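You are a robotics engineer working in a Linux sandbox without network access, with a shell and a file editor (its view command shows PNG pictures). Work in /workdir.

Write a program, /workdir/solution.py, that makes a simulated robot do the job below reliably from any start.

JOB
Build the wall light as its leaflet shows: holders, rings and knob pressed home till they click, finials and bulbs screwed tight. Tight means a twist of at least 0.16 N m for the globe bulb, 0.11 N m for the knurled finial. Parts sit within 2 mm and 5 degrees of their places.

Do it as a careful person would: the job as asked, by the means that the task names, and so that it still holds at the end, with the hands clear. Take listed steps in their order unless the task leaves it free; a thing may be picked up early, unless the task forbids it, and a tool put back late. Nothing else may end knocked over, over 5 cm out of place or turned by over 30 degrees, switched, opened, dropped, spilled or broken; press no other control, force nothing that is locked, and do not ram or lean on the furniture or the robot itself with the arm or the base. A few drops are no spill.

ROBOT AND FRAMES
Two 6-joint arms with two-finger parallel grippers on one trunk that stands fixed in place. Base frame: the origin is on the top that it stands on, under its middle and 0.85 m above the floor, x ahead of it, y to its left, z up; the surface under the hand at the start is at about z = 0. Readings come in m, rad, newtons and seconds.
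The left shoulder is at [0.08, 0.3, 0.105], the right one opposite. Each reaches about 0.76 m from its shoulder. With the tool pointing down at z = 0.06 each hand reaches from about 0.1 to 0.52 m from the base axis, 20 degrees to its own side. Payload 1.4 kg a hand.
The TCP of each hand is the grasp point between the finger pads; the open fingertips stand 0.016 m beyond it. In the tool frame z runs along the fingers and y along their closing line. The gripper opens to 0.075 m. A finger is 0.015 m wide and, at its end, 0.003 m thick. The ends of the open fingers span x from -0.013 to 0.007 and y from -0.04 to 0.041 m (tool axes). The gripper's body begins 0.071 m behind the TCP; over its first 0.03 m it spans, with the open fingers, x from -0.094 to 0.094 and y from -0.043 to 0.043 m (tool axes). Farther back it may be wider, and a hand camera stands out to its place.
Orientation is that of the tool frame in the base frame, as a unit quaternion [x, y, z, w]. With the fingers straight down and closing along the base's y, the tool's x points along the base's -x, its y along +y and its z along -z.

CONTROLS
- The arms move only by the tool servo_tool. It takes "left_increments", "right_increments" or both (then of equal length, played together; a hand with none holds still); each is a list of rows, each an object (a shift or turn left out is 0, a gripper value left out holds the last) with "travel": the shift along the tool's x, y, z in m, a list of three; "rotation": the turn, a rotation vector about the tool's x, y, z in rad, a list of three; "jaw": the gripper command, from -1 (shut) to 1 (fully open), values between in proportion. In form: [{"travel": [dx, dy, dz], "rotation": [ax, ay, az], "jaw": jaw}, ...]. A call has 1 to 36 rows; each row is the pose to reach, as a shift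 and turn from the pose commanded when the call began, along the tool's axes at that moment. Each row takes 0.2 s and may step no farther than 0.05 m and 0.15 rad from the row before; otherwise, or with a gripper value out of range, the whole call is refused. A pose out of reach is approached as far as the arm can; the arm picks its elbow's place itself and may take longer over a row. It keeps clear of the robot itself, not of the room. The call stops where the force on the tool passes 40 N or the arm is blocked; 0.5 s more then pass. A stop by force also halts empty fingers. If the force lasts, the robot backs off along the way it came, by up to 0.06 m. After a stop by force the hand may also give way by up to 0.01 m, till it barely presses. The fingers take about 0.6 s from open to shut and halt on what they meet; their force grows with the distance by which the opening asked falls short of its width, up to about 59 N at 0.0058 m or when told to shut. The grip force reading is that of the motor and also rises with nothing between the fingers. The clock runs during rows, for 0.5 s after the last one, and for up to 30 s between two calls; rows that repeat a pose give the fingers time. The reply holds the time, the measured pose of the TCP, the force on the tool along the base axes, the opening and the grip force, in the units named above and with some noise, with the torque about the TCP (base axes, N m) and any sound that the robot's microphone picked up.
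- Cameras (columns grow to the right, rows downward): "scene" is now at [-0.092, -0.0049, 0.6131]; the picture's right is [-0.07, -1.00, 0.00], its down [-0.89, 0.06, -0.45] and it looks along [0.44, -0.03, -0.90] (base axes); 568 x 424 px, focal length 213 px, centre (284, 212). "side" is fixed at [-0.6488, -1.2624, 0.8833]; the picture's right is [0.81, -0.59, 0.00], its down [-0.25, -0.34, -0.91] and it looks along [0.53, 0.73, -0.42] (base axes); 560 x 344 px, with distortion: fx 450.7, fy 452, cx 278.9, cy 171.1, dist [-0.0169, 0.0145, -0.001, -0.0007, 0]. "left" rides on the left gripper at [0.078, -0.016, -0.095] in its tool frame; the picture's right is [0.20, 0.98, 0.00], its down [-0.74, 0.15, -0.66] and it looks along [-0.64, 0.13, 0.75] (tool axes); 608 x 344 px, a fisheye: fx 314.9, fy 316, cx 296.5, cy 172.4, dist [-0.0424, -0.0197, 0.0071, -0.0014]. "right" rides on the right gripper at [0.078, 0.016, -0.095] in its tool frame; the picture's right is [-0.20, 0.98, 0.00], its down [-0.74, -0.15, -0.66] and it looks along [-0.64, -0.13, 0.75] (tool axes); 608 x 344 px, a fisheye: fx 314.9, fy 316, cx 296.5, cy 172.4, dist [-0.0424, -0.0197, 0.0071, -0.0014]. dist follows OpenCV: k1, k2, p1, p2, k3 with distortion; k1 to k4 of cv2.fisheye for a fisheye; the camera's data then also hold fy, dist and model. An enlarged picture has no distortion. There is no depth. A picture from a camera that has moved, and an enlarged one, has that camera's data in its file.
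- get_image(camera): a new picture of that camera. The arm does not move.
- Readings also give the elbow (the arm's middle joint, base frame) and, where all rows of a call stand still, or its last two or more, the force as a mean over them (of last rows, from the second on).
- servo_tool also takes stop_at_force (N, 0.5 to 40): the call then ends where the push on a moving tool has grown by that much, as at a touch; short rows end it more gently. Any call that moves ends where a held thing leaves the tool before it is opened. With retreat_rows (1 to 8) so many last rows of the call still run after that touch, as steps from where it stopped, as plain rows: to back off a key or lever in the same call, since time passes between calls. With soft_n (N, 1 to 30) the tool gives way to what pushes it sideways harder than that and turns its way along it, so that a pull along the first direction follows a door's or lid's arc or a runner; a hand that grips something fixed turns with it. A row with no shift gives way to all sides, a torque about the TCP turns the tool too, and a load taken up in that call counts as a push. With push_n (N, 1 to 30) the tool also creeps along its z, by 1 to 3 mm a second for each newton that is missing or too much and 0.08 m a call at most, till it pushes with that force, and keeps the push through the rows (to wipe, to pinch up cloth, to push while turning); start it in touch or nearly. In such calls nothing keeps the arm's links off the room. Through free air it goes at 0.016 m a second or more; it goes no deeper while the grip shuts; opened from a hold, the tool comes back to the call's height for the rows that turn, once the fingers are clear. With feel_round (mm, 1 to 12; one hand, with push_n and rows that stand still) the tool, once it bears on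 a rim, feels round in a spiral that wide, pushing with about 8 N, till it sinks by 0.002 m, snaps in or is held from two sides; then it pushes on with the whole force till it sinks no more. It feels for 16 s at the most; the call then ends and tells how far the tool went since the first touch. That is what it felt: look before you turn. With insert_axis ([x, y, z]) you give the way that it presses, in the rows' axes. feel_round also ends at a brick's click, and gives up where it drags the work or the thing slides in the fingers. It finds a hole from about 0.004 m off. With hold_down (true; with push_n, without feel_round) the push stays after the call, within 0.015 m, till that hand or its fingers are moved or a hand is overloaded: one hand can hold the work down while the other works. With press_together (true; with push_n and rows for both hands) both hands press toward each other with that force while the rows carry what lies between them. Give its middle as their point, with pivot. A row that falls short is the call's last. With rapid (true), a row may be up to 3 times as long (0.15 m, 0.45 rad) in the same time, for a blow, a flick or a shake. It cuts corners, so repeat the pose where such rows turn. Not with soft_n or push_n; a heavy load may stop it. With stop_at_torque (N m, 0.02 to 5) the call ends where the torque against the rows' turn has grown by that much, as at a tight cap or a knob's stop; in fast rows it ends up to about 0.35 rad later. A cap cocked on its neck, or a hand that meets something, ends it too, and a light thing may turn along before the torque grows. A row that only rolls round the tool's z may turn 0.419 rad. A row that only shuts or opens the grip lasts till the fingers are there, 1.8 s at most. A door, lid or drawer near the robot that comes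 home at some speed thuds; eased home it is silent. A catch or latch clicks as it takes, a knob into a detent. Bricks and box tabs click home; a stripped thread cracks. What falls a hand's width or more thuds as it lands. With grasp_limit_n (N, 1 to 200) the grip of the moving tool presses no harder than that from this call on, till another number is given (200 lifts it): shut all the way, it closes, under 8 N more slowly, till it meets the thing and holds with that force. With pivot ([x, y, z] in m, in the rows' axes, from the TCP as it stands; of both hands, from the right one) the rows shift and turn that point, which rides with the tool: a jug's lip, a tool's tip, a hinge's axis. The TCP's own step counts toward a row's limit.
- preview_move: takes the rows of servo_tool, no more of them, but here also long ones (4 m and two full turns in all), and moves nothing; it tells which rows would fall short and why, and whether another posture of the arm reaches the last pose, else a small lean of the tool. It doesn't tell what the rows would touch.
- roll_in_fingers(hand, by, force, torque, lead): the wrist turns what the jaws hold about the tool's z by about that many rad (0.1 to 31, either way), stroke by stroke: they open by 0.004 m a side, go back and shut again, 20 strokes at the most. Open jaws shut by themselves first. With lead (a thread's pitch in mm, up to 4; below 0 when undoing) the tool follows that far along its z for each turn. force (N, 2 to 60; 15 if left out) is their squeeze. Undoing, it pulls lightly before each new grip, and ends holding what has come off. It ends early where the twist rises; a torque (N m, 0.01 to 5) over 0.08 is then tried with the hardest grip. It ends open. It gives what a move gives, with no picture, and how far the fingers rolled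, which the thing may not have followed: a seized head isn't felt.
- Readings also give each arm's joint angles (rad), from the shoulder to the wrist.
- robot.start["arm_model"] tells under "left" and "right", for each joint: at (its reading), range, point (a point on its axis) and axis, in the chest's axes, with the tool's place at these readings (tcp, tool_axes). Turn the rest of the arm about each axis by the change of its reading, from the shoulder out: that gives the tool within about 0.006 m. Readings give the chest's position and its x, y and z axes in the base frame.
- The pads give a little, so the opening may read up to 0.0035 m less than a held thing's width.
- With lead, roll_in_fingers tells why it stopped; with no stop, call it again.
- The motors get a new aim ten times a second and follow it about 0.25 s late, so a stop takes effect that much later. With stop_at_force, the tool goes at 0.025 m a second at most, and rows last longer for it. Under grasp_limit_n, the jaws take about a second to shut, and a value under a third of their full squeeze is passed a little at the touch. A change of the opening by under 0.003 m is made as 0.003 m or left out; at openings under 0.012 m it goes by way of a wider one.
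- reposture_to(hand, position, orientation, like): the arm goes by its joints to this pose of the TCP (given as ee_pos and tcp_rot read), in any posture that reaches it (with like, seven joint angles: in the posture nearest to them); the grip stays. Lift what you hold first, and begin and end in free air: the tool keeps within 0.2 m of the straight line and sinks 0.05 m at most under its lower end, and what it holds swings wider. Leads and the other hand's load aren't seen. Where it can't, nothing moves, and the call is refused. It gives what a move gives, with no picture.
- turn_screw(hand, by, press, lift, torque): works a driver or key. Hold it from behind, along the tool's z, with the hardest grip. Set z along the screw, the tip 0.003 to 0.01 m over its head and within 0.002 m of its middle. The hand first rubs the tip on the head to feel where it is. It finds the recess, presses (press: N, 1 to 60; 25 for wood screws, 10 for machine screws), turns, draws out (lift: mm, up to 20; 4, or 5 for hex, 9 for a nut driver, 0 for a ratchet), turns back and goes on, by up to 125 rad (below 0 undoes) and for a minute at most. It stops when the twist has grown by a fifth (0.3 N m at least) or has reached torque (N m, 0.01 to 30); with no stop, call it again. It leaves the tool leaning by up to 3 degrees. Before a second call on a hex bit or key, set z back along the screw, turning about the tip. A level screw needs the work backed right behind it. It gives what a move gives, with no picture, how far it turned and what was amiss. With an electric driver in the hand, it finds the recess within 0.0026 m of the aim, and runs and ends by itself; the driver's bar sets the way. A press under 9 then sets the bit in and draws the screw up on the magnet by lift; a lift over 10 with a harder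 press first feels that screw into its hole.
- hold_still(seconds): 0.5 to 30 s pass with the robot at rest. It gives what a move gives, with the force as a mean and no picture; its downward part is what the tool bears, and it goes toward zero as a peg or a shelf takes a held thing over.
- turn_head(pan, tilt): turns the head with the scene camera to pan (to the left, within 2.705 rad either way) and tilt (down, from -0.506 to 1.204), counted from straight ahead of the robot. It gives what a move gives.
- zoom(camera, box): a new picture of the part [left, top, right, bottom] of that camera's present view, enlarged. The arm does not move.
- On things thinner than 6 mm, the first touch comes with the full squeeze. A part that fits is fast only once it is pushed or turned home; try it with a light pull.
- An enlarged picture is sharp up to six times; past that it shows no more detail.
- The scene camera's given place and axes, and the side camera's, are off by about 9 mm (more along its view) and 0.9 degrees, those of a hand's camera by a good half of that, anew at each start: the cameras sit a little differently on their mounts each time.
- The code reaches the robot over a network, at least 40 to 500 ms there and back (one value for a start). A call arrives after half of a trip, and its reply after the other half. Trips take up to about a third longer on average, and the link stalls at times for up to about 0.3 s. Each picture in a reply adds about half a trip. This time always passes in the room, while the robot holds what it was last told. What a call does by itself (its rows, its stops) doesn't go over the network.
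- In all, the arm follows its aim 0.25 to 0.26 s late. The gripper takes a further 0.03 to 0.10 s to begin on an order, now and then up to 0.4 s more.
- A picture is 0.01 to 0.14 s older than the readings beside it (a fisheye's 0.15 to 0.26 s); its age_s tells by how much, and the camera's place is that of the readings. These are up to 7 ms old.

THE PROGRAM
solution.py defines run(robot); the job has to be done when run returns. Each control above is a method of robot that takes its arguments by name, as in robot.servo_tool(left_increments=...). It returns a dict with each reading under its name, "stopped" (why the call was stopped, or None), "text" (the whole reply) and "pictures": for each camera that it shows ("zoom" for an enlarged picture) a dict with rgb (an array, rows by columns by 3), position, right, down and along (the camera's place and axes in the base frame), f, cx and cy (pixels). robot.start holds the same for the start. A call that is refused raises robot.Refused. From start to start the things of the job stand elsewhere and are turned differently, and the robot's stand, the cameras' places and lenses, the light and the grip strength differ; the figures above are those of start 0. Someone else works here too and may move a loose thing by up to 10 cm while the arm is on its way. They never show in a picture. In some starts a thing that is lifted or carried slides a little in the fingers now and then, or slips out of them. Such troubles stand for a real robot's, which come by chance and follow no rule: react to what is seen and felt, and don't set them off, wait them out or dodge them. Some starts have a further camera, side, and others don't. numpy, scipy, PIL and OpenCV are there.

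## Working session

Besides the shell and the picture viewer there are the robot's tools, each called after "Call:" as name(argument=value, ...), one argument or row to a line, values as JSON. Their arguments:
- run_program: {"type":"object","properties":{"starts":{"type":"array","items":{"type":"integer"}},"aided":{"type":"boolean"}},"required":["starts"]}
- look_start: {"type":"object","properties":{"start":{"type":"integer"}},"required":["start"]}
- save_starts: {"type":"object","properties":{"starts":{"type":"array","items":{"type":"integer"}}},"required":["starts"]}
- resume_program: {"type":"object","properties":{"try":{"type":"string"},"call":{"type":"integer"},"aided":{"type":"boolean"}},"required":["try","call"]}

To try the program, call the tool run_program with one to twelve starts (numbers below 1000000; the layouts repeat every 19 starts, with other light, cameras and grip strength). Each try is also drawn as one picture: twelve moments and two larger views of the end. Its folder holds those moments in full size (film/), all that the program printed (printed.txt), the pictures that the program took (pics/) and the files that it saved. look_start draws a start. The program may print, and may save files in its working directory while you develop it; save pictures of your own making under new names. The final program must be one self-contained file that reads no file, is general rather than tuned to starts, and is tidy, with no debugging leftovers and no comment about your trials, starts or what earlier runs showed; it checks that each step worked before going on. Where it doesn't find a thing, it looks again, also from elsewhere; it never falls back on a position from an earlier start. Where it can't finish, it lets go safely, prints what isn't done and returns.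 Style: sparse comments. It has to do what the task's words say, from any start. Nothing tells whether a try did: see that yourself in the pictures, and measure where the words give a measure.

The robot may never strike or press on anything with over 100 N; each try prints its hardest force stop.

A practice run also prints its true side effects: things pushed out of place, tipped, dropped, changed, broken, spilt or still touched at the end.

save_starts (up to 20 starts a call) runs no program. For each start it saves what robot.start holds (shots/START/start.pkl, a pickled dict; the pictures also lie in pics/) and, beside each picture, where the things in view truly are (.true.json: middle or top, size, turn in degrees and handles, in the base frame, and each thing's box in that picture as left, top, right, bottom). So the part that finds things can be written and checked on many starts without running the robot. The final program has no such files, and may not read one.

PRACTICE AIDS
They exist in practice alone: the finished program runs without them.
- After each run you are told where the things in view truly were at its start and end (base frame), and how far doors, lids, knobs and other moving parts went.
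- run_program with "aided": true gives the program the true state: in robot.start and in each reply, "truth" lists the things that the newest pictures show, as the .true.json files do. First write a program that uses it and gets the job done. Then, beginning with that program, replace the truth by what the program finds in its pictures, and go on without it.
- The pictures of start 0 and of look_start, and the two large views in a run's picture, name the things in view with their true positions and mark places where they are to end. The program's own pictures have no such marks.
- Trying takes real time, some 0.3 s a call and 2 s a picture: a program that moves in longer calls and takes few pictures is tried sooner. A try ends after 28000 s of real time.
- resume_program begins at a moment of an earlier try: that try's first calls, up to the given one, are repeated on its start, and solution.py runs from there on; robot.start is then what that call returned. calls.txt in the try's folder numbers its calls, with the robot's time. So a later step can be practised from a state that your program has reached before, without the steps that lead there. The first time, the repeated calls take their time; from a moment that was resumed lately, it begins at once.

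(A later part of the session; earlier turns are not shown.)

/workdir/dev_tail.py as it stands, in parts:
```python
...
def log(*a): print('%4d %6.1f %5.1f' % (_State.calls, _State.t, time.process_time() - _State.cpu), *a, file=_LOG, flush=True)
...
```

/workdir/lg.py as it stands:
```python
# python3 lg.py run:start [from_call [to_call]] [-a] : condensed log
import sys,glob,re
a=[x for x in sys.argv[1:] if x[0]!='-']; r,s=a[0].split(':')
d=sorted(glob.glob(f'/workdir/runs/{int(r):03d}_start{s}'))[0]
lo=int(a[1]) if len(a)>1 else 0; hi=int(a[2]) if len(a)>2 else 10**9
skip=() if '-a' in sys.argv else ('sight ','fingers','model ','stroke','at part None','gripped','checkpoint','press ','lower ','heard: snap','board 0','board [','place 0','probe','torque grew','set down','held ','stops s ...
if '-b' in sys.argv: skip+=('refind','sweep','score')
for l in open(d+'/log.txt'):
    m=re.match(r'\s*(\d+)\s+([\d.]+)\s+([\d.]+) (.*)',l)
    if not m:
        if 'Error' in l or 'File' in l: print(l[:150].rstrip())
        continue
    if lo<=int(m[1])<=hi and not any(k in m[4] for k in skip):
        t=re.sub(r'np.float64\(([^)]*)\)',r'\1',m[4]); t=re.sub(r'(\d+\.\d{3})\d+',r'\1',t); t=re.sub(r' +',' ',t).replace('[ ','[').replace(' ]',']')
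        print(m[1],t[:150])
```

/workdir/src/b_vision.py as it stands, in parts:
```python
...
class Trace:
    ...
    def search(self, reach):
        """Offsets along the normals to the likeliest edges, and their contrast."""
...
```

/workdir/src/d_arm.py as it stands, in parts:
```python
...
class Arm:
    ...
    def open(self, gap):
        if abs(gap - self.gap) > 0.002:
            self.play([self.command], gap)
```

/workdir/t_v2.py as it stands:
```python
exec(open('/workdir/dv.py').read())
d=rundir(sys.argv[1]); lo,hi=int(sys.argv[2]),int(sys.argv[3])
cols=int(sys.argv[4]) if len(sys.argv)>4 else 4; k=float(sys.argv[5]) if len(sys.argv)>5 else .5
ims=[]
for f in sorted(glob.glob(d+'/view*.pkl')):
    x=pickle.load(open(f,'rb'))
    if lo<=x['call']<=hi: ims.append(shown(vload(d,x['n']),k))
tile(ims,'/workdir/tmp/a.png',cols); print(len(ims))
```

View /workdir/tmp/a.png

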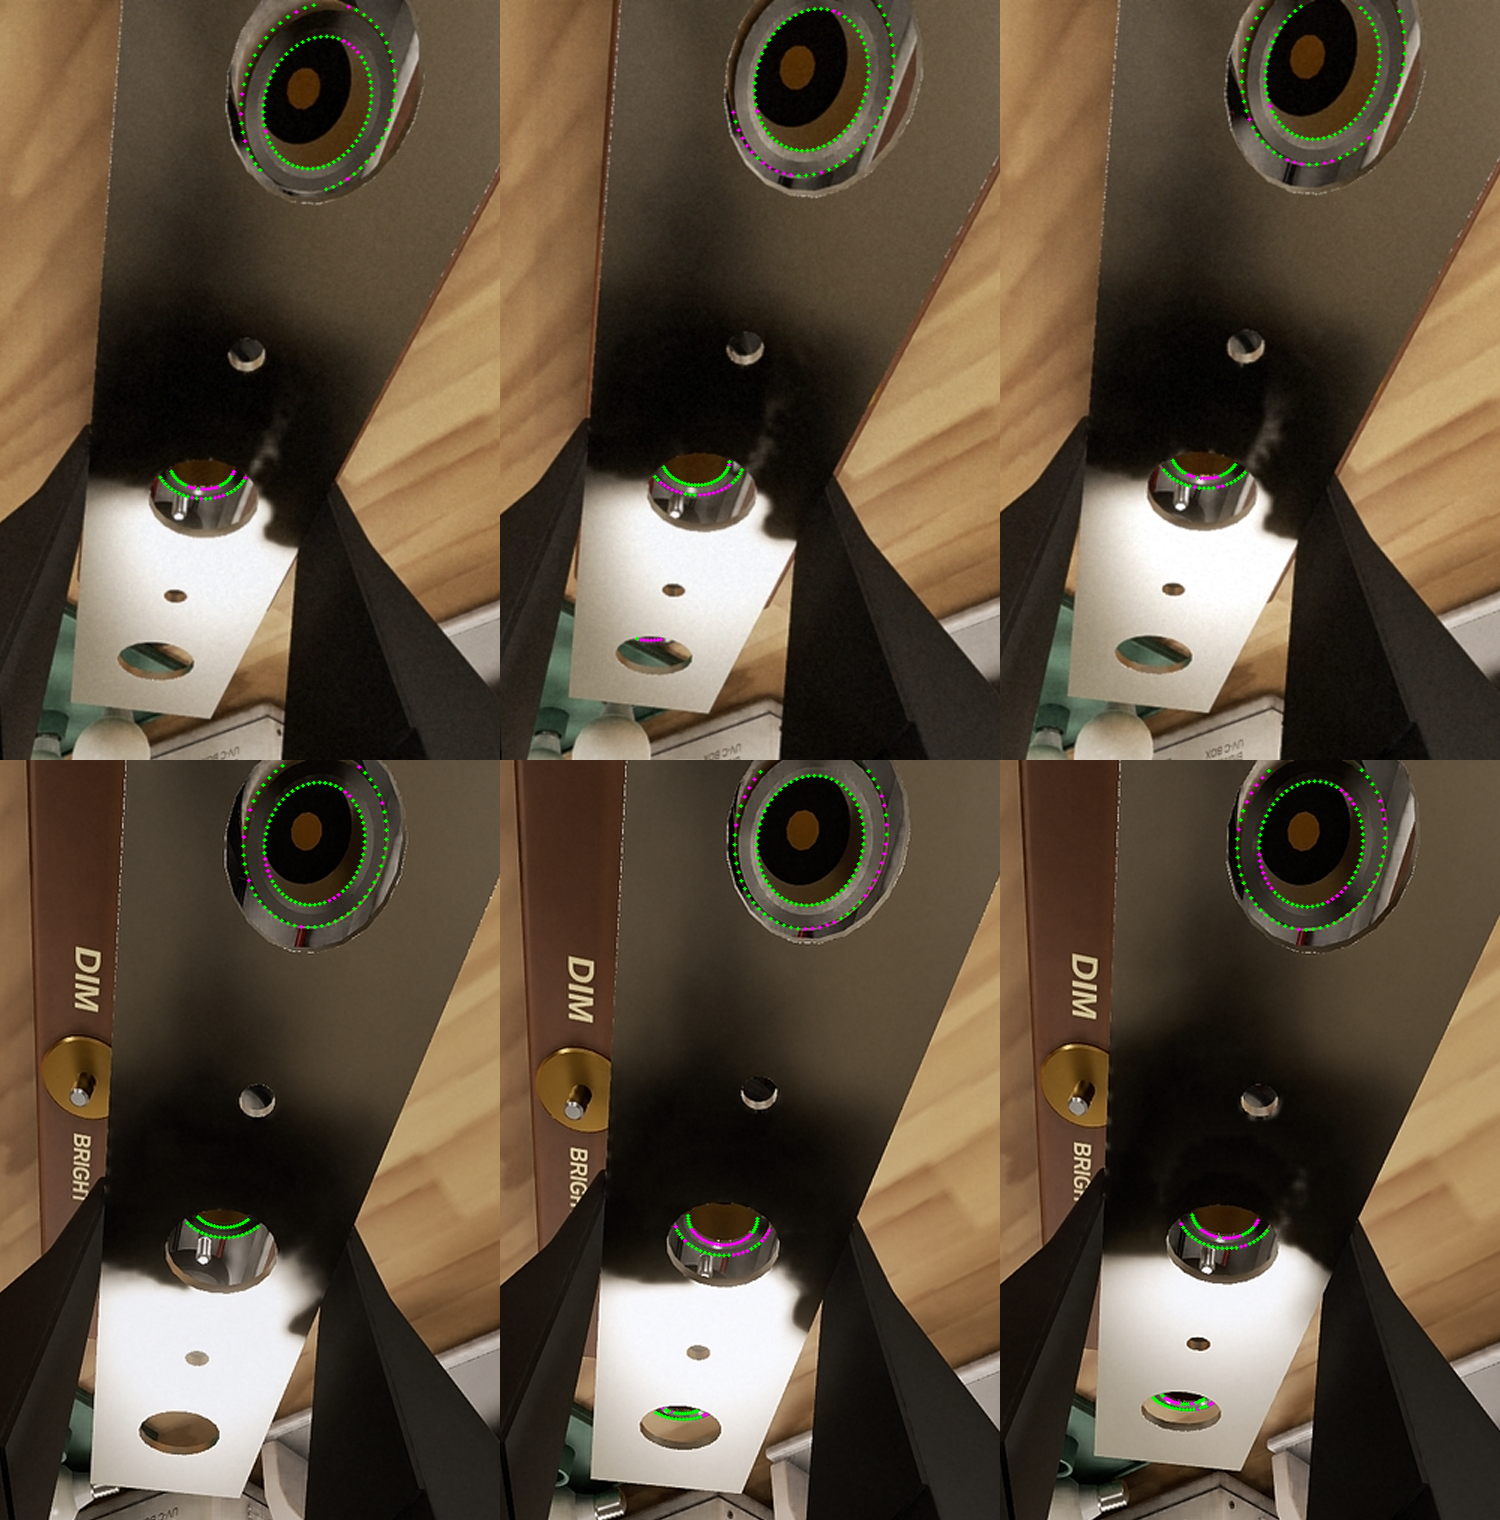

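```bash
cd /workdir && grep -n "checkpoint bulb2" runs/037_start62/log.txt; python3 lg.py 37:62 $(grep "checkpoint bulb2" runs/037_start62/log.txt | awk '{print $1}') -a | grep -v "sight \|fitted" | cut -c1-170 | head -120
```

```text
514:1060 2555.7 308.3 == checkpoint bulb2 call 1060
1060 board 0.56 489 [-0.37 -0.89 1.08 -0.06 -1.35 3.65]
1060 place 0.94 147 [0.4 -0.17 0.4 0.7 -3.66 0.]
1060 DONE bulb (0.08, 0.013) True
1060 == checkpoint bulb2 call 1060
1060 plan knob left direct cost 2.55 [100.55 620.43 10.38] lean 42 0.40 0.038 1.12 0.032 [297.23 207.73 31.5] 0.001
1064 refind knob [0.81] [0.09 -0.23 2.04] [0. 0. 1.] True
1067 at part None [0. -0.3 -0.38] [-1. 0.1 1.8]
1068 gripped 0.020 29.0 [0.25 -0.51 -1.76]
1072 held knob 0.49 [-1.1 -0.12 0.38 1.21 -2.78 -1.1] 0.64 [-5.37 0.86 8.92 2.38 68.6 -2.24]
1075 held knob 0.60 [-0.32 0.05 0.61 4.15 -1.34 -4.31] 0.60 [-0.65 0.12 1.14 4.81 -6.55 -4.97]
1076 board 0.62 594 [1.09 -1.69 1.06 0.62 1.02 -2.46]
1078 probe [-0.39 0.17 15.6] [0.13 0.23 7.45] 12.000 [-0.8 3. 8.4]
1080 press 6 [-0.82 -0.58 4.51] [-2.9 2.9 12.9] 0.020
1081 press 12 [-1.46 0.52 3.43] [-4.7 3.1 18.6] 0.020
1082 press 18 [-4.66 1.27 -0.17] [-4.5 2.4 23.8] 0.020
1083 press 24 [-5.35 0.96 -0.97] [-4.9 3.5 30.2] 0.020
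1084  * servo_tool None ["left hand out of reach, approached as far as the arm can: row 22 (row 22: the arm would meet the robot's body; short by 0.008 m a
1085 press 29 [0.43 -0.33 6.77] [-6.5 4. 3.7] 0.020
1086  * servo_tool None ["left hand out of reach, approached as far as the arm can: row 12 (row 12: the arm would meet the robot's body; short by 0.009 m a
1087 press 33 [0.63 -0.7 6.76] [-6.4 1.3 3.8] 0.020
1089 release 0.033 0.033
1091 board 0.68 756 [-1.35 0.56 1.51 2.67 -1.58 -1.4]
1091 place 0.24 26 [0.02 -0.05 -3.52 -1.69 1.36 -0.]
1093 board 0.71 828 [1.07 2.13 1.16 -0.05 -1.05 5.]
1093 place 0.15 22 [1.28 -0.2 -2.59 0.75 5.85 -0.]
1093 FAILED knob (0.0, -0.033) False
1095 fallen
1104 plan knob left cost 6.75 [162.85 326.63 10.21] lean 78 0.10 0.038 0.15 0.038 [280. -26.24 16.] 0.001
1107 refind knob [0.85, 0.85] [-0.75 -1.48 2.75] [0.98 -0.21 -0.06] True
1108  * preview_move None ["left hand would fall short: row 5, 6 (row 5: the arm would meet the robot's body; short by 0.009 m and 0.0 rad; no clear postur
1108 plan knob left cost 6.91 [162.1 325.15 12.96] lean 66 0.19 0.038 0.32 0.038 [220. -26.24 16.] 0.001
1110  * servo_tool None ['the left forearm leant on something, up to 6 N']
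1111 refind knob [0.79, 0.79] [0.78 0.14 -0.75] [0.98 -0.21 -0.04] True
1112  * servo_tool None ['the left forearm leant on something, up to 14 N']
1113  * servo_tool None ['the left forearm leant on something, up to 17 N']
1114  * servo_tool None ['the left forearm leant on something, up to 18 N']
1115  * servo_tool None ['the left forearm leant on something, up to 20 N']
1116  * servo_tool None ['the left forearm leant on something, up to 20 N']
1117  * servo_tool None ['the left forearm leant on something, up to 27 N']
1118  * reposture_to stopped (left hand): the arm was blocked (forearm on something outside); the commanded pose is now the measured one ['the left forearm
1118 at part held back [28.32 -0.02 7.48] [-2.8 0.1 1.2]
1119 plan knob left cost 8.06 [162.88 325.29 12.21] lean 90 0.36 0.038 0.13 0.038 [280. -26.24 16.] 0.001
1122 refind knob [0.85, 0.84] [-0.8 -0.29 1.02] [0.98 -0.21 -0.06] True
1123  * preview_move None ["left hand would fall short: row 5, 6 (row 5: the arm would meet the robot's body; short by 0.016 m and 0.0 rad; no clear postur
1123 plan knob left cost 8.10 [162.08 325. 13.22] lean 78 0.40 0.038 0.15 0.038 [280. -26.24 16.] 0.001
1126 refind knob [0.86] [0.25 -0.17 0.37] [0.97 -0.22 -0.05] True
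1131 at part None [-0.71 -0.45 -0.16] [0.6 0. 2.1]
1132 gripped 0.020 28.7 [-1.27 -0.52 -0.86]
1137 held knob 0.93 [-0.51 0.2 -0.07 -1.23 -8.3 5.75] 0.92 [0.41 -0.16 -1.36 -1.74 -34.73 8.11]
1141 set down [1.16 -0.68 0.15] [-0.4 -0.4 3.9]
1142 release 0.033 0.033
1143 plan knob right direct cost 2.62 [281.22 -26.96 16.] lean -42 0.56 0.038 0.88 0.038 [297.97 206.87 31.5] 0.001
1147 refind knob [0.73, 0.6, 0.6] [1.88 -2.03 1.95] [-0.67 -0.73 0.12] True
1149 refind knob [0.73, 0.72] [-0.5 0.94 -1.09] [-0.66 -0.75 0.06] True
1152 at part None [-0.44 -0.35 0.23] [0.2 0.4 1.7]
1153 gripped 0.021 29.0 [-0.54 -0.51 -0.18]
1157 held knob 0.68 [-0.39 -0.27 -0.17 0.09 14.49 0.07] 0.70 [-0.1 -0.28 -0.6 -3.45 37.41 -3.12]
1158 board 0.67 592 [0.15 1.45 1.14 1.83 -0.32 -11.23]
1160 probe [0.27 -0.23 15.61] [0.7 1.71 9.45] 12.000 [-1.4 -2.2 6.]
1162 press 6 [1.7 2.02 8.46] [-0.5 -2.1 6.8] 0.021
1163 press 12 [1.1 0.86 6.3] [-0.2 -3.7 13.] 0.021
1164 press 18 [-0.83 0.13 3.42] [0.5 -1.3 20.1] 0.021
1165 press 24 [-0.28 -1.62 0.19] [-1.7 0.3 24.5] 0.021
1166 press 29 [-0.47 -2.32 -5.09] [-0.5 0.4 26.8] 0.021
1168  * servo_tool stopped in row 4 (right hand): the arm was blocked; the commanded pose is now the measured one ['stopped in row 4 (right hand): the arm 
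1169 press 33 [5.96 0.18 12.68] [-0.7 -5.6 0.1] 0.021
1171 release 0.033 0.034
1173 board 0.64 580 [-0.41 -0.92 1.67 2.15 -0.96 3.16]
1173 place 0.39 56 [1.64 -1.73 -1.79 3.34 6.4 0.]
1173 FAILED knob (0.0, -0.033) False
1173 retake right [298.38 207.43 29.71]
1175 board 0.62 450 [-0.11 -1.09 0.97 1.33 -3.62 4.97]
1175 place 0.26 27 [0.52 0.71 -6.22 -4.13 2.97 0.]
1177 board 0.62 736 [0.54 -1.15 0.72 1.09 -5.62 -2.41]
1177 place 0.3 46 [-0.22 -0.17 -1.49 0.33 -1.58 -0.]
1182 fallen 0.59 [303. 225. 31.] [-0.17 -0.34 0.93]; 0.41 [327. 241. 74.] [0.86 -0.49 -0.14]; 0.47 [300. 218. 48.] [-0.83 0.54 0.14]; 0.46 [300. 220. 41.] 
1182 plan knob right direct cost 3.76 [302.79 224.81 31.27] lean -30 2.10 0.038 0.62 0.038 [296.03 207.66 31.5] -0.002
1186 refind knob [0.32, 0.46, 0.45] [-11.44 -7.8 8.33] [0.35 0.93 0.06] True
1190 fallen 0.56 [303. 222. 35.] [-0.84 0.55 0.02]; 0.63 [305. 216. 49.] [0.1 0.13 -0.99];
1190 plan knob left cost 10.14 [304.68 216.4 49.13] lean 132 2.23 0.038 0.42 0.038 [280. -26.24 16.] -0.002
1192 refind knob [0.65, 0.55] [-0.52 1.6 0.72] [-0.06 0.27 -0.96] True
1194 refind knob [0.36, 0.6] [1.06 4.91 -4.54] [-0.24 -0.19 -0.95] True
1194 plan knob right cost 9.21 [305.22 222.91 45.31] lean -102 2.24 0.028 0.04 0.038 [240. -66.24 16.] -0.002
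1198 refind knob [0.52] [-4.75 -3. -12.8] [-0.28 -0.13 -0.95] True
1198 plan knob right cost 8.98 [300.47 219.91 32.51] lean -108 1.30 0.038 0.15 0.038 [240. -66.24 16.] 0.001
1200 refind knob [0.52] [-2.26 1.42 0.23] [-0.29 -0.13 -0.95] True
1204 at part None [-0.85 -0.96 -0.99] [-1.1 -8.1 0.3]
1207 gripped 0.024 27.7 [0.99 -2.44 -1.61]
1209 plan knob right cost 9.75 [298.2 221.32 32.74] lean -114 1.07 0.038 0.20 0.038 [240. -66.24 16.] 0.001
1211 refind knob [0.4] [2.29 0.16 3.28] [-0.56 0.02 -0.83] True
1215 fallen 0.75 [305. 216. 54.] [0.01 -0.31 0.95]; 0.62 [305. 216. 53.] [0.01 -0.32 0.95];
1215 plan knob right direct cost 2.61 [304.91 216.07 53.56] lean -30 1.17 0.038 0.62 0.038 [296.03 207.66 31.5] 0.001
1221 refind knob [0.36, 0.39] [-5.33 5.44 -18.] [-0.8 -0.42 0.42] True
1225 fallen 0.75 [305. 220. 33.] [0.26 0.93 -0.24]; 0.66 [305. 218. 42.] [0.04 0.5 -0.87];
1225 no plan knob [array([304.84, 220.4 , 33.12])]
1227 refind knob [0.38, 0.52] [1.35 0.77 15.22] [0.28 0.96 0.01] True
1227 plan knob left cost 12.10 [306.19 221.17 48.34] lean -78 2.60 0.038 0.13 0.038 [220. -26.24 16.] -0.002
1229 refind knob [0.52, 0.63] [-2.63 -1.01 -14.57] [0.41 0.11 -0.91] True
1229 no plan knob [array([303.56, 220.16, 33.76])]
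1231 refind knob [0.37, 0.51] [-2.18 1.39 2.83] [0.26 0.96 -0.1] True
1242 fallen 0.69 [302. 219. 50.] [0.2 -0.33 0.92];
1244 fallen 0.68 [305. 225. 50.] [-0.31 -0.04 -0.95];
1246 fallen 0.62 [306. 219. 34.] [0.22 0.93 -0.29];
1248 fallen 0.38 [372. 227. 52.] [0.01 -0.13 -0.99]; 0.53 [371. 226. 67.] [0.03 0.01 -1.]; 0.46 [299. 221. 32.] [0.35 0.04 0.94]; 0.51 [372. 227. 52.] [0.0
1250 fallen 0.54 [306. 221. 32.] [0.28 0.91 -0.3]; 0.39 [331. 247. 55.] [1. -0.02 -0.04]; 0.39 [320. 186. 58.] [-0.38 -0.03 0.93]; 0.49 [302. 218. 43.] [0.
1252 fallen
1254 fallen
1256 fallen 0.62 [382. -19. 21.] [0.08 0.24 0.97];
1296 TROUBLE no knob is to be found
1296  knob [301.4 221.5 36.6] axis [0.26 0.96 -0.1] score 0.51 sharp 7310 
1296 left: ['1 x knob']
1297 end
```

```bash
cd /workdir && python3 lg.py 37:68 $(grep "checkpoint bulb0" runs/037_start68/log.txt | awk '{print $1}') -a | grep -v "sight \|fitted" | cut -c1-170 | head -130
```

```text
768 board 0.67 485 [-0.55 0.32 0.43 -0.02 3.13 -0.04]
768 place 0.86 147 [-0.65 -0.18 0.98 2.57 -5.53 0.]
768 DONE bulb (-0.08, 0.013) True
768 == checkpoint bulb0 call 768
768 plan bulb right direct cost 0.97 [388.08 -194.62 54.68] lean 30 0.24 0.064 0.21 0.064 [268.34 197.93 105.] 0.001
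770 refind bulb [0.8] [-0.24 0.44 1.78] [0.03 0.01 1.] True
775 at part None [0.45 -0.38 1.05] [-2.4 0.2 0.1]
776 gripped 0.046 15.7 [0.27 -0.55 0.14]
779 held bulb 0.68 [-1.53 -0.05 -0.12 -9.05 16.09 5.35] 0.72 [-1.69 -0.07 -0.11 -24.7 -67.07 14.17]
780 board 0.56 580 [0.26 -1.28 1.36 1.22 0.81 -1.75]
785 probe [0.5 0.25 24.08] [-0.29 1.91 15.87] 17.800 [1.9 3.7 3.4]
785 sweep -0.6 0.6
788 stroke 34 False [-0.65 2.92 7.88] [0. 0.09 0.04] 0.046
790  * servo_tool None ['heard: thud']
795 release 0.06 0.060
796 board 0.62 809 [0.16 0.04 1.64 -5.01 -3. 1.73]
796 place 0.21 25 [-0.03 -0.05 0.12 1.82 -1.42 0.]
798 board 0.6 771 [-0.66 -0.71 1.41 -4.01 0.23 0.82]
798 place 0.17 28 [-0.01 -0.09 -0.08 2.06 2.07 -0.]
798 FAILED bulb (0.0, 0.013) False
802 fallen
811 plan bulb right direct cost 1.95 [357.33 -2.02 28.33] lean 42 0.68 0.064 0.39 0.064 [269. 196.47 105.] 0.001
814 refind bulb [0.88, 0.87] [3.59 -1.21 1.94] [-0.97 0.13 0.22] True
814 plan bulb right direct cost 2.18 [360.91 -3.22 30.27] lean 42 1.06 0.064 0.39 0.064 [269. 196.47 105.] 0.001
817 refind bulb [0.87] [-1.43 0.81 -0.18] [-0.97 0.12 0.22] True
822 at part None [0.72 0.27 0.02] [1.2 -0.1 2.]
823 gripped 0.046 14.7 [0.17 -0.37 -1.12]
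826 held bulb 0.77 [0.92 -0.08 -0.25 33.09 -4.96 -29.71] 0.78 [1.04 -0.05 -0.37 35.19 -9.07 -31.64]
827 board 0.54 568 [0.12 0.93 1.33 -0.8 1.05 0.77]
832 probe [-0.47 0.75 21.28] [2.04 3.6 13.92] 17.800 [0.8 2.2 1.5]
832 sweep -0.999 0.799
835 stroke 57 False [2.26 -0.12 0.72] [0.03 0. 0.08] 0.046
839 stroke 161 False [0.65 -0.94 0.67] [0.08 0.04 0.06] 0.046
843 stroke 264 False [-0.33 -1.14 1.28] [0.26 0. 0.08] 0.046
847 stroke 366 False [0.91 -0.66 -0.82] [0.09 0.05 0.05] 0.046
851 stroke 469 False [-0.39 -0.99 1.29] [0.07 0.06 0.05] 0.046
855 stroke 573 False [-0.49 -0.97 -0.45] [0.29 0.16 0.08] 0.046
859 stroke 676 False [0.96 -0.5 -0.22] [0.03 0.07 0.1] 0.046
863 stroke 778 False [0.06 -0.85 0.28] [0.08 0.03 0.04] 0.046
867 stroke 881 False [-0.46 -0.95 0.31] [0.16 0.18 0.07] 0.046
871 stroke 985 False [-0.14 -0.9 -0.43] [0.28 -0.03 0.08] 0.046
875 stroke 1087 False [-0.51 -1.2 1.29] [-0.06 0.03 0.12] 0.046
879  * servo_tool stopped in row 7 (right hand): the torque grew by the amount asked; the commanded pose is now the measured one ['stopped in row 7 (right
880 stroke 1125 False stopped in row 7 (right hand): the torque grew by [-0.28 -1.38 -0.05] [-0.05 0.06 -0.03] 0.046
882  * servo_tool stopped in row 5 (right hand): the torque grew by the amount asked; the commanded pose is now the measured one ['stopped in row 5 (right
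883 stroke 1128 True stopped in row 5 (right hand): the torque grew by [-0.84 -1.45 -0.41] [0.05 -0.04 -0.07] 0.046
885 release 0.06 0.057
887 board 0.52 438 [0.29 -0.29 0.78 -0.52 2.12 -0.5]
887 place 0.84 102 [-0.23 -0.06 0.09 0.51 -1.69 -0.]
887 DONE bulb (0.0, 0.013) True
887 == checkpoint bulb1 call 887
887 no plan bulb [array([454.01, 48.21, 24.04])]
892 refind bulb [0.9, 0.9] [0.55 1.2 -0.68] [0.94 0.27 0.2] True
892 no plan bulb [array([454.56, 49.41, 23.36])]
894 refind bulb [0.9, 0.9] [0.19 0.3 0.43] [0.94 0.27 0.2] True
955 TROUBLE no bulb is to be found
955  bulb [454.8 49.7 23.8] axis [0.94 0.27 0.2] score 0.90 sharp 4303 
955  bulb [455.8 92.9 49.5] axis [-0.03 -0.01 1.] score 0.49 sharp 1475 
955  knob [169.5 378. 8.6] axis [-0. 0. 1.] score 0.99 sharp 1572 
956 left: ['1 x bulb', '1 x knob']
957 end
```

```bash
cd /workdir && python3 t_v2.py 37:62 1064 1093 3 0.7 && cp tmp/a.png tmp/b.png && python3 t_v2.py 37:62 1157 1186 4 0.6; grep " press " runs/037_start62/log.txt | awk '{$2="";$3="";print}' | sed 's/  */ /g' | head -44
```

```text
6
7
158 press 6 [0.62 0.25 3.65] [ 2.2 -0.4 9.5] 0.0239
159 press 12 [0.51 0.14 2.31] [-0.8 -0.5 12.6] 0.0239
160 press 18 [0.58 0.23 0.89] [-0.7 0.4 17.9] 0.0239
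162 press 24 [ 0.56 0.3 -1.67] [ 2.1 -1. 0.3] 0.0239
222 press 6 [1. 0.03 3.58] [ 0.7 -1.4 6.9] 0.0239
223 press 12 [ 1.07 -0.03 1.69] [-0.4 -0.2 11.7] 0.0239
224 press 18 [ 0.93 0.27 -3.42] [-0.4 -0.2 14.7] 0.0239
333 press 6 [ 0.49 -0.14 3.29] [1.1 0.3 9.3] 0.0237
334 press 12 [ 0.98 -0.13 2.55] [ 0.7 0.3 13.3] 0.0237
335 press 18 [ 0.61 -0.26 1.62] [ 0.5 -0.4 18.9] 0.0237
336 press 24 [ 0.49 0.43 -2.52] [ 1.7 0.4 23.2] 0.0237
817 press 6 [ 0.31 -0.23 1.41] [1.7 0.1 8.6] 0.033
818 press 12 [ 0.54 -0.02 0.81] [ 3.4 -1.3 15.4] 0.033
819 press 18 [ 0.21 -0.2 -0.69] [ 1.5 -0.3 17.9] 0.033
841 press 6 [ 0.14 -0. 1.08] [ 2.6 -0.3 9. ] 0.0328
842 press 12 [0.36 0.05 0.86] [ 3. -1.5 13.7] 0.0328
843 press 18 [ 0.05 0.11 -1.21] [ 4. -0.7 18.2] 0.0328
868 press 6 [ 0.18 -0.4 0.8 ] [2.2 4.4 8.1] 0.032
869 press 12 [-0.32 -0.69 -0.49] [ 1.5 3.7 13.7] 0.032
870 press 18 [-0.65 -0.66 -2.12] [ 1.4 1.5 16.9] 0.032
1080 press 6 [-0.82 -0.58 4.51] [-2.9 2.9 12.9] 0.0205
1081 press 12 [-1.46 0.52 3.43] [-4.7 3.1 18.6] 0.0205
1082 press 18 [-4.66 1.27 -0.17] [-4.5 2.4 23.8] 0.0205
1083 press 24 [-5.35 0.96 -0.97] [-4.9 3.5 30.2] 0.0205
1085 press 29 [ 0.43 -0.33 6.77] [-6.5 4. 3.7] 0.0205
1087 press 33 [ 0.63 -0.7 6.76] [-6.4 1.3 3.8] 0.0205
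1162 press 6 [1.7 2.02 8.46] [-0.5 -2.1 6.8] 0.0211
1163 press 12 [1.1 0.86 6.3 ] [-0.2 -3.7 13. ] 0.0211
1164 press 18 [-0.83 0.13 3.42] [ 0.5 -1.3 20.1] 0.0211
1165 press 24 [-0.28 -1.62 0.19] [-1.7 0.3 24.5] 0.0211
1166 press 29 [-0.47 -2.32 -5.09] [-0.5 0.4 26.8] 0.0211
1169 press 33 [ 5.96 0.18 12.68] [-0.7 -5.6 0.1] 0.0211
```

View /workdir/tmp/b.png

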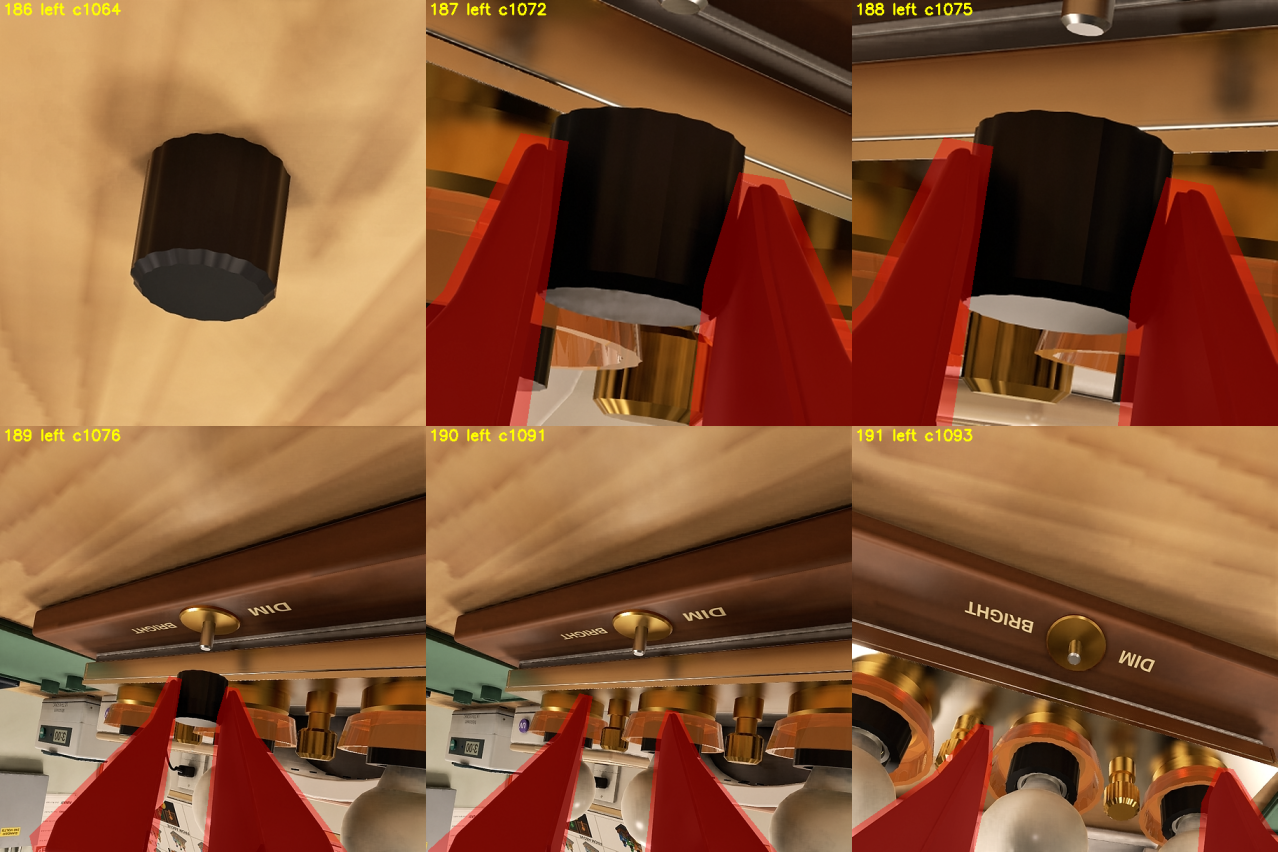

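View /workdir/tmp/a.png

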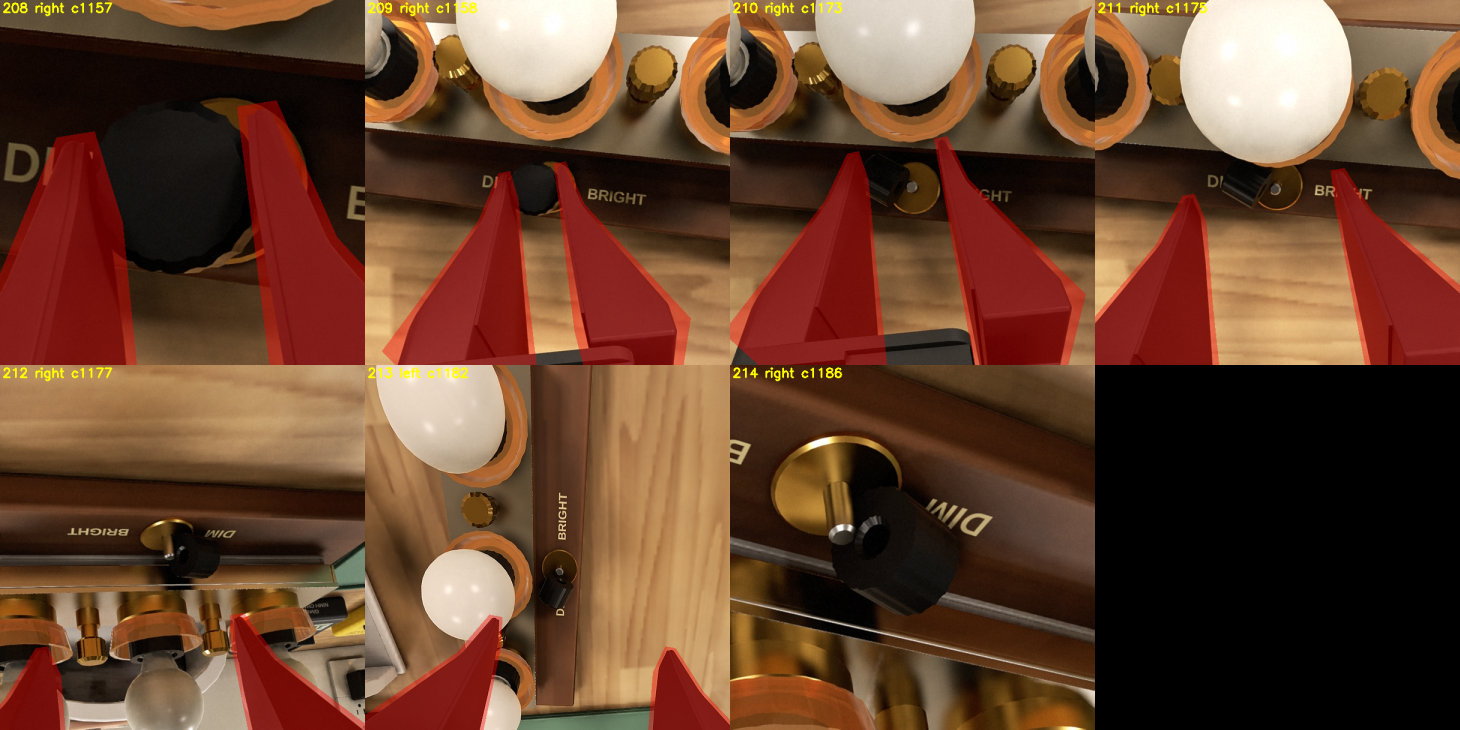

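```bash
cd /workdir && for s in 037_start58 037_start60 037_start61 037_start63 037_start64 037_start67 037_start69 034_start48 034_start49; do echo $s; awk '/checkpoint bulb2/{f=1} f' runs/$s/log.txt | grep "plan knob.*direct\|held\|probe\|press\|place" | awk '{$1="";$2="";$3="";print}' | sed 's/  */ /g; s/\[ /[/g' | tail -9 | cut -c1-100 | awk '{printf "%s |", $0} END {print ""}' | sed 's/ 0\.02[0-9]* |/|/g; s/plan knob//'; done
```

```text
037_start58
 held knob | probe [-0.67 -0.78 14.86] [-0. -0.37 1.58] 12.000000000000004 [0.3 0.4 1.7] | press 6 [-0.04 -0.11 -0.71] [1.4 -0.6 4.2]| press 12 [-0.25 -0.23 -1.27] [0.8 -0.1 11.2]| press 18 [-0.1 -1.07 -1.46] [0.1 0.6 14.5]| press 24 [-0.07 -1.18 -1.82] [-1. 0.2 19.6]| press 29 [-0.67 -1.38 -2.85] [-0.4 0.6 23.6]| place None None None | place 0.89 131 [-0.1 -0.46 -0.06 -0.65 -2.04 -0. ] |
037_start60
  left direct cost 0.59 [144.65 654.02 7.95] lean 0 0.00 0.038 0.59 0.038 [299.72 283.94 31 | held knob | probe [-0.57 0.56 14.26] [-0.55 -0.41 1.59] 12.000000000000004 [1.9 0.6 1.4] | press 6 [-0.17 -0.31 0.9 ] [0.7 0.6 6.8]| press 12 [-0.15 -0.56 -0.58] [-0.5 -0.6 14.2]| place None None None | place 0.86 128 [-0.14 -0.62 -1.65 0.79 -3.47 -0. ] |
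037_start61
 held knob | probe [0.01 -0.02 14.85] [-0.36 1.19 0.5 ] 12.000000000000004 [-0.7 -1.8 1.6] | press 6 [0. 0.43 -1.58] [1. 1.3 6.5]| press 12 [-0.28 1.11 -1.92] [-2.2 -0.1 7.2]| press 18 [-0.3 1.58 -2.25] [0.2 0.2 13.2]| press 24 [-0.59 1.93 -3.06] [-1.1 -0.3 18.2]| press 29 [-0.26 2.06 -4.4 ] [0.9 0.1 22.6]| place None None None | place 0.73 102 [0.06 -0.29 -0.15 0.52 0.28 -0. ] |
037_start63
  left direct cost 0.62 [150.84 467.39 8.03] lean 0 0.01 0.038 0.61 0.038 [288.49 265.43 31 | held knob | probe [-0.17 -0.01 14.48] [-0.27 -1.52 1.51] 12.000000000000004 [0.8 -0.4 4.4] | press 6 [-0.37 -0.93 0.59] [1.3 0.1 8.7]| press 12 [-0.06 -0.93 -0.11] [-1.3 -0.8 11.6]| press 18 [-0.37 -1.86 -0.68] [1.2 -2.7 17.2]| press 24 [-0.45 -2.43 -1.83] [0.2 -0.9 20.4]| place None None None | place 0.82 120 [-0.1 -0.38 -0.05 2.34 -2.7 0. ] |
037_start64
 probe [0.15 0.01 15.36] [-0.41 0.31 1.01] 12.000000000000004 [0.6 -1. 2.5] | press 6 [-0.39 0.25 -1.86] [2.9 0. 6.9]| press 12 [-0.9 0.25 -2.24] [-0.8 0.1 7.9]| press 18 [-1.64 -0.27 -2.75] [-0.7 -0.8 12.4]| press 24 [-2.24 0.54 -3.37] [0.4 -1.2 18.2]| press 29 [-4.89 -0.16 -5.84] [2.2 -0.8 20.8]| press 33 [-5.84 -0.63 -7.82] [2. -2.3 23.5]| place None None None | place 0.71 105 [0.18 -0.76 -1.93 2.72 -0.16 -0. ] |
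037_start67
  left direct cost 3.09 [259.95 531.74 14. ] lean -36 0.43 0.038 1.74 0.026 [290.59 290.98  | held knob 0.78 [-0.29 0.3 -0.34 -5.18 6.68 -3.74] 0.90 [-0.06 0.19 -0.47 3.88 34.33 2.87] | probe [-0.49 -0.06 14.65] [-0.22 -1.03 0.59] 12.000000000000004 [1.1 -0.8 2.4] | press 6 [-0.08 -0.6 -0.9 ] [1.2 -2.7 7.4]| press 12 [-0.84 -1.91 -1.71] [0.9 1.9 9.6]| press 18 [-2.51 -1.53 -3.32] [0.7 -1.4 14.9]| press 24 [-3.13 -2.21 -5.25] [1.3 -0.4 18.1]| press 29 [-4.9 -1.8 -7.76] [2.2 -1.4 20.6]| place 0.81 113 [0.45 0.22 -1.69 7.48 -8.37 -0. ] |
037_start69
  left direct cost 0.56 [152.1 492.94 8.89] lean 0 0.01 0.038 0.55 0.038 [325.34 267.9 31.5 | held knob | probe [-0.19 0.23 16.28] [-0.29 0.16 1.52] 12.000000000000004 [-0.4 0. 3.4] | press 6 [-0.06 0.04 1.22] [1.3 0. 9.7]| press 12 [-0.9 0.08 -0.27] [1.5 0.4 14.1]| place None None None | place 0.85 126 [-0.1 -0.24 0.4 0.36 -3.16 -0. ] |
034_start48
  left direct cost 2.70 [251.16 515.18 14.03] lean -24 0.18 0.038 1.80 0.026 [304.26 287.41 | held knob 0.62 49 [0.05 0.27 -0.83 -0.3 -33.03 -0.13] | probe [0.01 -0.31 15.67] [0.14 -0.52 7.93] 12.000000000000004 [-4.7 -1.8 9.5] | press 6 [-1.03 -1.38 -0.53] [0.7 -2. 6.2]| press 12 [-1.6 -1.8 -1.76] [-3.5 -2.6 11.7]| press 18 [-3.43 -1.85 -4.06] [-0.2 -1.4 15.4]| press 24 [-4.91 -2.76 -5.37] [2.1 -1.1 16.8]| press 29 [-7.03 -2.21 -8.58] [-0.1 -0.3 22.7]| place 0.59 86 [0.73 0.11 -1.11 3.78 -1.41 0. ] |
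034_start49
 held knob None None None | held knob None None None | probe [0.12 0.18 15.7 ] [0.06 -1.18 -1.02] 12.000000000000004 [1.4 0.5 1.4] | press 6 [0.56 -0.42 -2. ] [-2.4 1. 1.2]| press 12 [0.44 -1.11 -2.39] [-0.6 0.3 7.2]| press 18 [0.45 -0.86 -3.13] [-1.1 0.6 12.8]| press 24 [-0.36 -1.72 -4.03] [1.1 -1.5 19.3]| place None None None | place 0.79 117 [-0.32 -0.58 -1.65 1.61 -2.2 -0. ] |
```

```bash
cd /workdir && cat > t_held.py <<'E'
import glob,re,sys,numpy as np
for d in sorted(glob.glob('/workdir/runs/%03d_*'%int(sys.argv[1]))):
    L=open(d+'/log.txt').read().splitlines()
    for i,l in enumerate(L):
        m=re.search(r'held (\w+) (\S+) \[(.*?)\] (\S+) \[(.*?)\]',l)
        if m and m[1]!='plate':
            a,b=float(m[2]),float(m[4]); v=np.array(m[5].split(),float); u=np.array(m[3].split(),float)
            if b-0.1>a or max(a,b)<0.45:
                nxt=next((re.sub(' +',' ',x[18:90]) for x in L[i+1:] if re.search('probe|set down|wiggle|LOST|held',x)),'')
                print(d[-2:],l.split()[0],m[1],a,b,v.round(0).astype(int).tolist(),'->',nxt[:60])
E
python3 t_held.py 37; grep -h "probe" runs/037_*/log.txt | grep " 17.80" | sed 's/.*probe//; s/17.800*[0-9]*//; s/  */ /g' | awk '{printf "%s;", $0} END {print ""}' | sed 's/\[ /[/g' | python3 -c "
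import sys,re
for p in sys.stdin.read().split(';'):
    v=re.findall(r'\[(.*?)\]',p)
    if v: a,b,f=[[float(x) for x in s.split()] for s in v]; print('%.0f/%.1f/%.0f'%(b[2],(b[0]**2+b[1]**2)**.5,f[2]),end=' ')
"
```

```text
58 155 holder 0.67 0.81 [-3, 0, 3, 0, 158, 0] -> held holder 0.71 [ 0.03 0.11 0.41 -6.38 20.03 -5.17] 0.71 [-
59 189 holder 0.67 0.81 [-3, 0, 1, 5, 33, 0] -> probe [-0.3 0.03 13.73] [ 1.28 -1.38 5.33] 9.799999999999999
61 650 shade 0.4 0.43 [1, 0, -1, 8, -27, 0] -> wiggle [17.8 11.8] [ 0.9 0.41 12.5 ] [ 0.7 -0.1 0.2]
62 151 holder 0.8 0.91 [-2, 0, 0, 0, 25, 0] -> probe [ 0.22 -0.19 14.14] [0.85 0.38 4.58] 9.799999999999999
62 215 holder 0.84 0.95 [-2, 0, 1, 4, 25, 0] -> probe [-0.39 0.13 12.68] [ 2.46 -0.13 4.3 ] 9.79999999999999
62 1072 knob 0.49 0.64 [-5, 1, 9, 2, 69, -2] -> held knob 0.60 [-0.32 0.05 0.61 4.15 -1.34 -4.31] 0.60 [-0.6
63 163 holder 0.61 0.72 [-2, 0, 5, 0, 54, 0] -> held holder 0.79 [-0.04 0.08 0.53 -1.45 19.88 -1.17] 0.83 [ 
63 227 holder 0.65 0.82 [0, 0, 4, 0, 151, 0] -> held holder 0.74 [ 0.34 -0.01 0.25 -2.18 38.81 -1.78] 0.81 [
63 306 holder 0.65 0.82 [-1, 0, 4, 0, 164, 0] -> held holder 0.82 [-0.24 0.03 0.44 -0.27 4.84 -0.22] 0.81 [-0
65 160 holder 0.59 0.85 [-2, 0, 5, 1, 108, 1] -> held holder 0.81 [-0.12 -0.06 0.11 3.06 -3.84 2.44] 0.82 [-0
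67 693 ring 0.75 0.94 [0, 0, -1, 1, -61, 0] -> probe [ 0.35 -0.02 16.96] [ 4.94 1.69 11.41] 13.800000000000
67 943 knob 0.78 0.9 [0, 0, 0, 4, 34, 3] -> probe [-0.49 -0.06 14.65] [-0.22 -1.03 0.59] 12.000000000000
69 151 holder 0.81 0.93 [-3, 0, 1, 3, 25, 0] -> probe [-0.16 -0.34 13.11] [0.67 0.68 4.75] 9.799999999999999
69 208 holder 0.84 0.96 [-3, 0, 1, 5, 27, 0] -> probe [-1.15 0.56 12.09] [0.5 0.11 4.53] 9.799999999999999 [
13/0.9/2 11/1.0/1 13/0.5/2 10/0.5/2 15/2.0/1 13/1.8/2 13/2.1/1 12/1.9/2 14/1.4/3 10/1.0/0 12/1.3/0 15/0.4/3 12/0.7/1 13/0.6/2 13/0.8/1 12/0.5/1 12/1.3/2 12/0.7/2 11/1.1/0 14/2.1/2 10/1.6/1 9/0.8/3 16/1.9/3 14/4.1/2 21/3.1/-1 21/3.1/-3 19/4.4/3 19/6.2/3 19/4.3/3 19/4.6/3 19/5.8/3 20/7.3/3 20/5.7/4 20/5.3/4 20/5.8/4 20/5.2/4 20/6.4/4 20/7.2/4 20/6.5/1 19/3.2/3 18/5.1/3 15/2.8/3 16/2.1/3 15/2.6/2 13/0.6/2 12/1.0/2 
```

```bash
cd /workdir && python3 lg.py 37:69 $(grep "checkpoint ring2" runs/037_start69/log.txt | awk '{print $1}') $(grep "checkpoint bulb0" runs/037_start69/log.txt | awk '{print $1}') -a | grep -v "probe\|servo_tool" | cut -c1-140 | tail -n +5 | head -60; python3 lg.py 37:60 $(grep "checkpoint bulb1" runs/037_start60/log.txt | awk '{print $1}') $(grep "checkpoint bulb2" runs/037_start60/log.txt | awk '{print $1}') -a | grep -v "servo_tool" | cut -c1-140 | tail -n 26
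```

```text
731 plan bulb left direct cost 2.21 [362.92 66.01 30.06] lean 54 0.56 0.064 0.71 0.064 [242.69 230.58 105.] 0.001
733 refind bulb [0.82, 0.82] [-1.93 0.24 -2.51] [-0.15 -0.94 0.3] True
735 refind bulb [0.84] [1. 0.25 0.21] [-0.17 -0.91 0.37] True
740 at part None [-0. 0.12 1.61] [1.2 -0.9 1.7]
742 gripped 0.046 15.4 [-0.17 0.02 0.05]
746 held bulb 0.72 [-0.44 0.11 -1.27 -19.63 12.66 27.09] 0.78 [-1.8 0.01 -0.78 -14.3 147.19 19.28]
747 board 0.65 501 [-0.04 1.92 -0.16 -0.72 0.48 -3.17]
754  * reposture_to stopped (left hand): the arm was blocked (arm near the robot's body); the commanded pose is now the measured one ["stopp
788 held bulb 0.74 [0.12 -0.01 -0.16 -1.55 18.92 1.05] 0.83 [-1.34 -0.11 -0.03 1.1 186.86 -13.04]
789 board 0.65 508 [0.36 0.3 -0.9 -1.26 3.46 4.52]
849 sweep -0.4 0.300
852 stroke 22 False [0.35 1.41 2.] [0. -0.03 0.09] 0.046
859 release 0.06 0.060
861 board 0.62 448 [-0.36 0.09 -0.88 -1.7 2.98 -1.82]
861 place 0.33 45 [0.41 -0.08 1.28 1.41 7.23 0.]
863 board 0.72 542 [-0.02 -2.26 1.31 4.97 -3.28 -6.06]
863 place 0.19 27 [0.11 0.06 -4.44 -0.84 1.81 0.]
863 FAILED bulb (-0.08, 0.013) False
865 plan bulb left direct cost 2.49 [239.99 81.46 29.16] lean 54 0.53 0.064 0.73 0.064 [242.41 231.05 105.] 0.001
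867 refind bulb [0.89, 0.87] [-1.67 1.29 0.24] [0.51 0.78 0.36] True
869 refind bulb [0.82] [-0.66 -1.34 0.12] [0.52 0.77 0.37] True
873 at part None [-0.25 0.47 0.99] [-1.3 0.1 1.]
874 gripped 0.046 14.5 [-0.2 0.99 -0.93]
878 held bulb 0.64 [-1.04 0.1 -1.85 7.63 -2.95 -10.48] 0.73 [-2.17 0.2 -1.6 22.46 130.84 -30.89]
879 board 0.54 703 [-1.54 3.34 -0.31 11.45 3.25 -2.88]
886 sweep 0.0 0.6
891 stroke 34 False [0.73 -0.73 -0.47] [0.2 0.03 0.09] 0.047
895 stroke 68 False [-0.44 -0.69 -1.81] [0.15 0.05 0.05] 0.046
897 release 0.06 0.058
899 board 0.61 763 [-0.43 0.03 -0.01 11.77 2.31 -2.48]
899 place 0.84 118 [0.47 -0.46 7.08 9.21 9.69 -0.]
899 FAILED bulb (-0.08, 0.013) False
899 retake left [239.32 231.3 112.08]
901 board 0.61 606 [1.31 -1.56 0.8 6.65 0.94 4.2]
901 place 0.95 126 [-0.09 0.46 7.98 2.66 1.54 0.]
904 at part None [-0.56 0.17 -0.52] [3.2 -0.6 2.2]
905 gripped 0.046 16.0 [-0.52 0.23 -0.49]
905 sweep -1.900 2.100
908 stroke 176 False [0.56 0.54 -0.04] [-0.15 -0.17 0.06] 0.046
912 stroke 405 False [1.29 2.76 -0.91] [-0.1 -0.08 0.06] 0.046
916 stroke 633 False [0.54 1.77 0.07] [-0.1 -0.14 0.03] 0.046
920 stroke 862 False [-0.16 1.28 -0.55] [0. 0.12 0.11] 0.046
925 stroke 1072 False stopped in row 29 (left hand): the torque grew by [0.44 1.24 0.09] [0.04 0.02 -0.1] 0.046
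930 stroke 1075 True stopped in row 5 (left hand): the torque grew by t [0.13 0.38 -0.12] [0.01 0.1 -0.12] 0.046
932 release 0.06 0.057
934 board 0.59 588 [0.33 0.4 0.83 6. 1.2 0.65]
934 place 0.97 140 [-0.08 0.29 0.01 1.77 0.67 0.]
934 DONE bulb (-0.08, 0.013) True
934 == checkpoint bulb0 call 934
934 plan bulb right cost 3.71 [435.92 -32.71 31.86] lean -90 0.50 0.064 0.15 0.064 [240. 5.5 29.01] 0.001
955 sweep -0.4 0.2
958 stroke 22 False [0.43 -0.09 -0.48] [-0.14 0.1 0.12] 0.046
962 stroke 55 False [-0.72 0.43 0.41] [-0.09 -0.04 0.08] 0.046
966 stroke 89 False [0.3 0.27 -0.7] [0. -0.07 0.07] 0.046
968 release 0.06 0.058
970 board 0.5 229 [-0.18 0.2 0.48 -1.4 3.23 0.67]
970 place 0.75 101 [-0.22 -0.05 7.69 4.35 -1.63 0.]
970 FAILED bulb (0.08, 0.013) False
970 retake left [353.46 357.04 112.69]
972 board 0.65 307 [1.78 0.04 -1.2 1.48 -0.8 -1.88]
972 place 0.95 134 [-0.35 -0.05 9.37 0.37 -12.4 0.]
975 at part None [-0.75 0.43 -1.33] [3.7 -0.3 1.7]
977 gripped 0.046 16.1 [0.27 -0.31 -1.18]
977 sweep -2.000 2.000
980 stroke 203 False [-1. -0.21 1.43] [0.06 0.3 0.11] 0.046
984 stroke 431 False [-0.71 0.04 0.46] [-0.05 0.09 0.1] 0.046
988 stroke 659 False [-1.38 -0.38 0.2] [-0.04 -0.02 0.04] 0.046
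992 stroke 887 False [-1.03 -0.6 0.71] [-0.13 0.15 0.06] 0.046
997 stroke 1073 False stopped in row 25 (left hand): the torque grew by [-0.91 0.61 -0.45] [0.06 -0.06 -0.06] 0.046
1000 stroke 1076 True stopped in row 4 (left hand): the torque grew by t [-0.73 0.11 -0.5] [0.05 -0.02 -0.02] 0.046
1002 release 0.06 0.057
1004 board 0.57 261 [-0.08 0.44 -1.27 2.22 0.66 -0.22]
1004 place 0.92 132 [-0.33 -0.02 1.34 0.37 -7.47 0.]
1004 DONE bulb (0.08, 0.013) True
1004 == checkpoint bulb2 call 1004
1004 plan knob left direct cost 0.59 [144.65 654.02 7.95] lean 0 0.00 0.038 0.59 0.038 [299.72 283.94 31.5] 0.001
```

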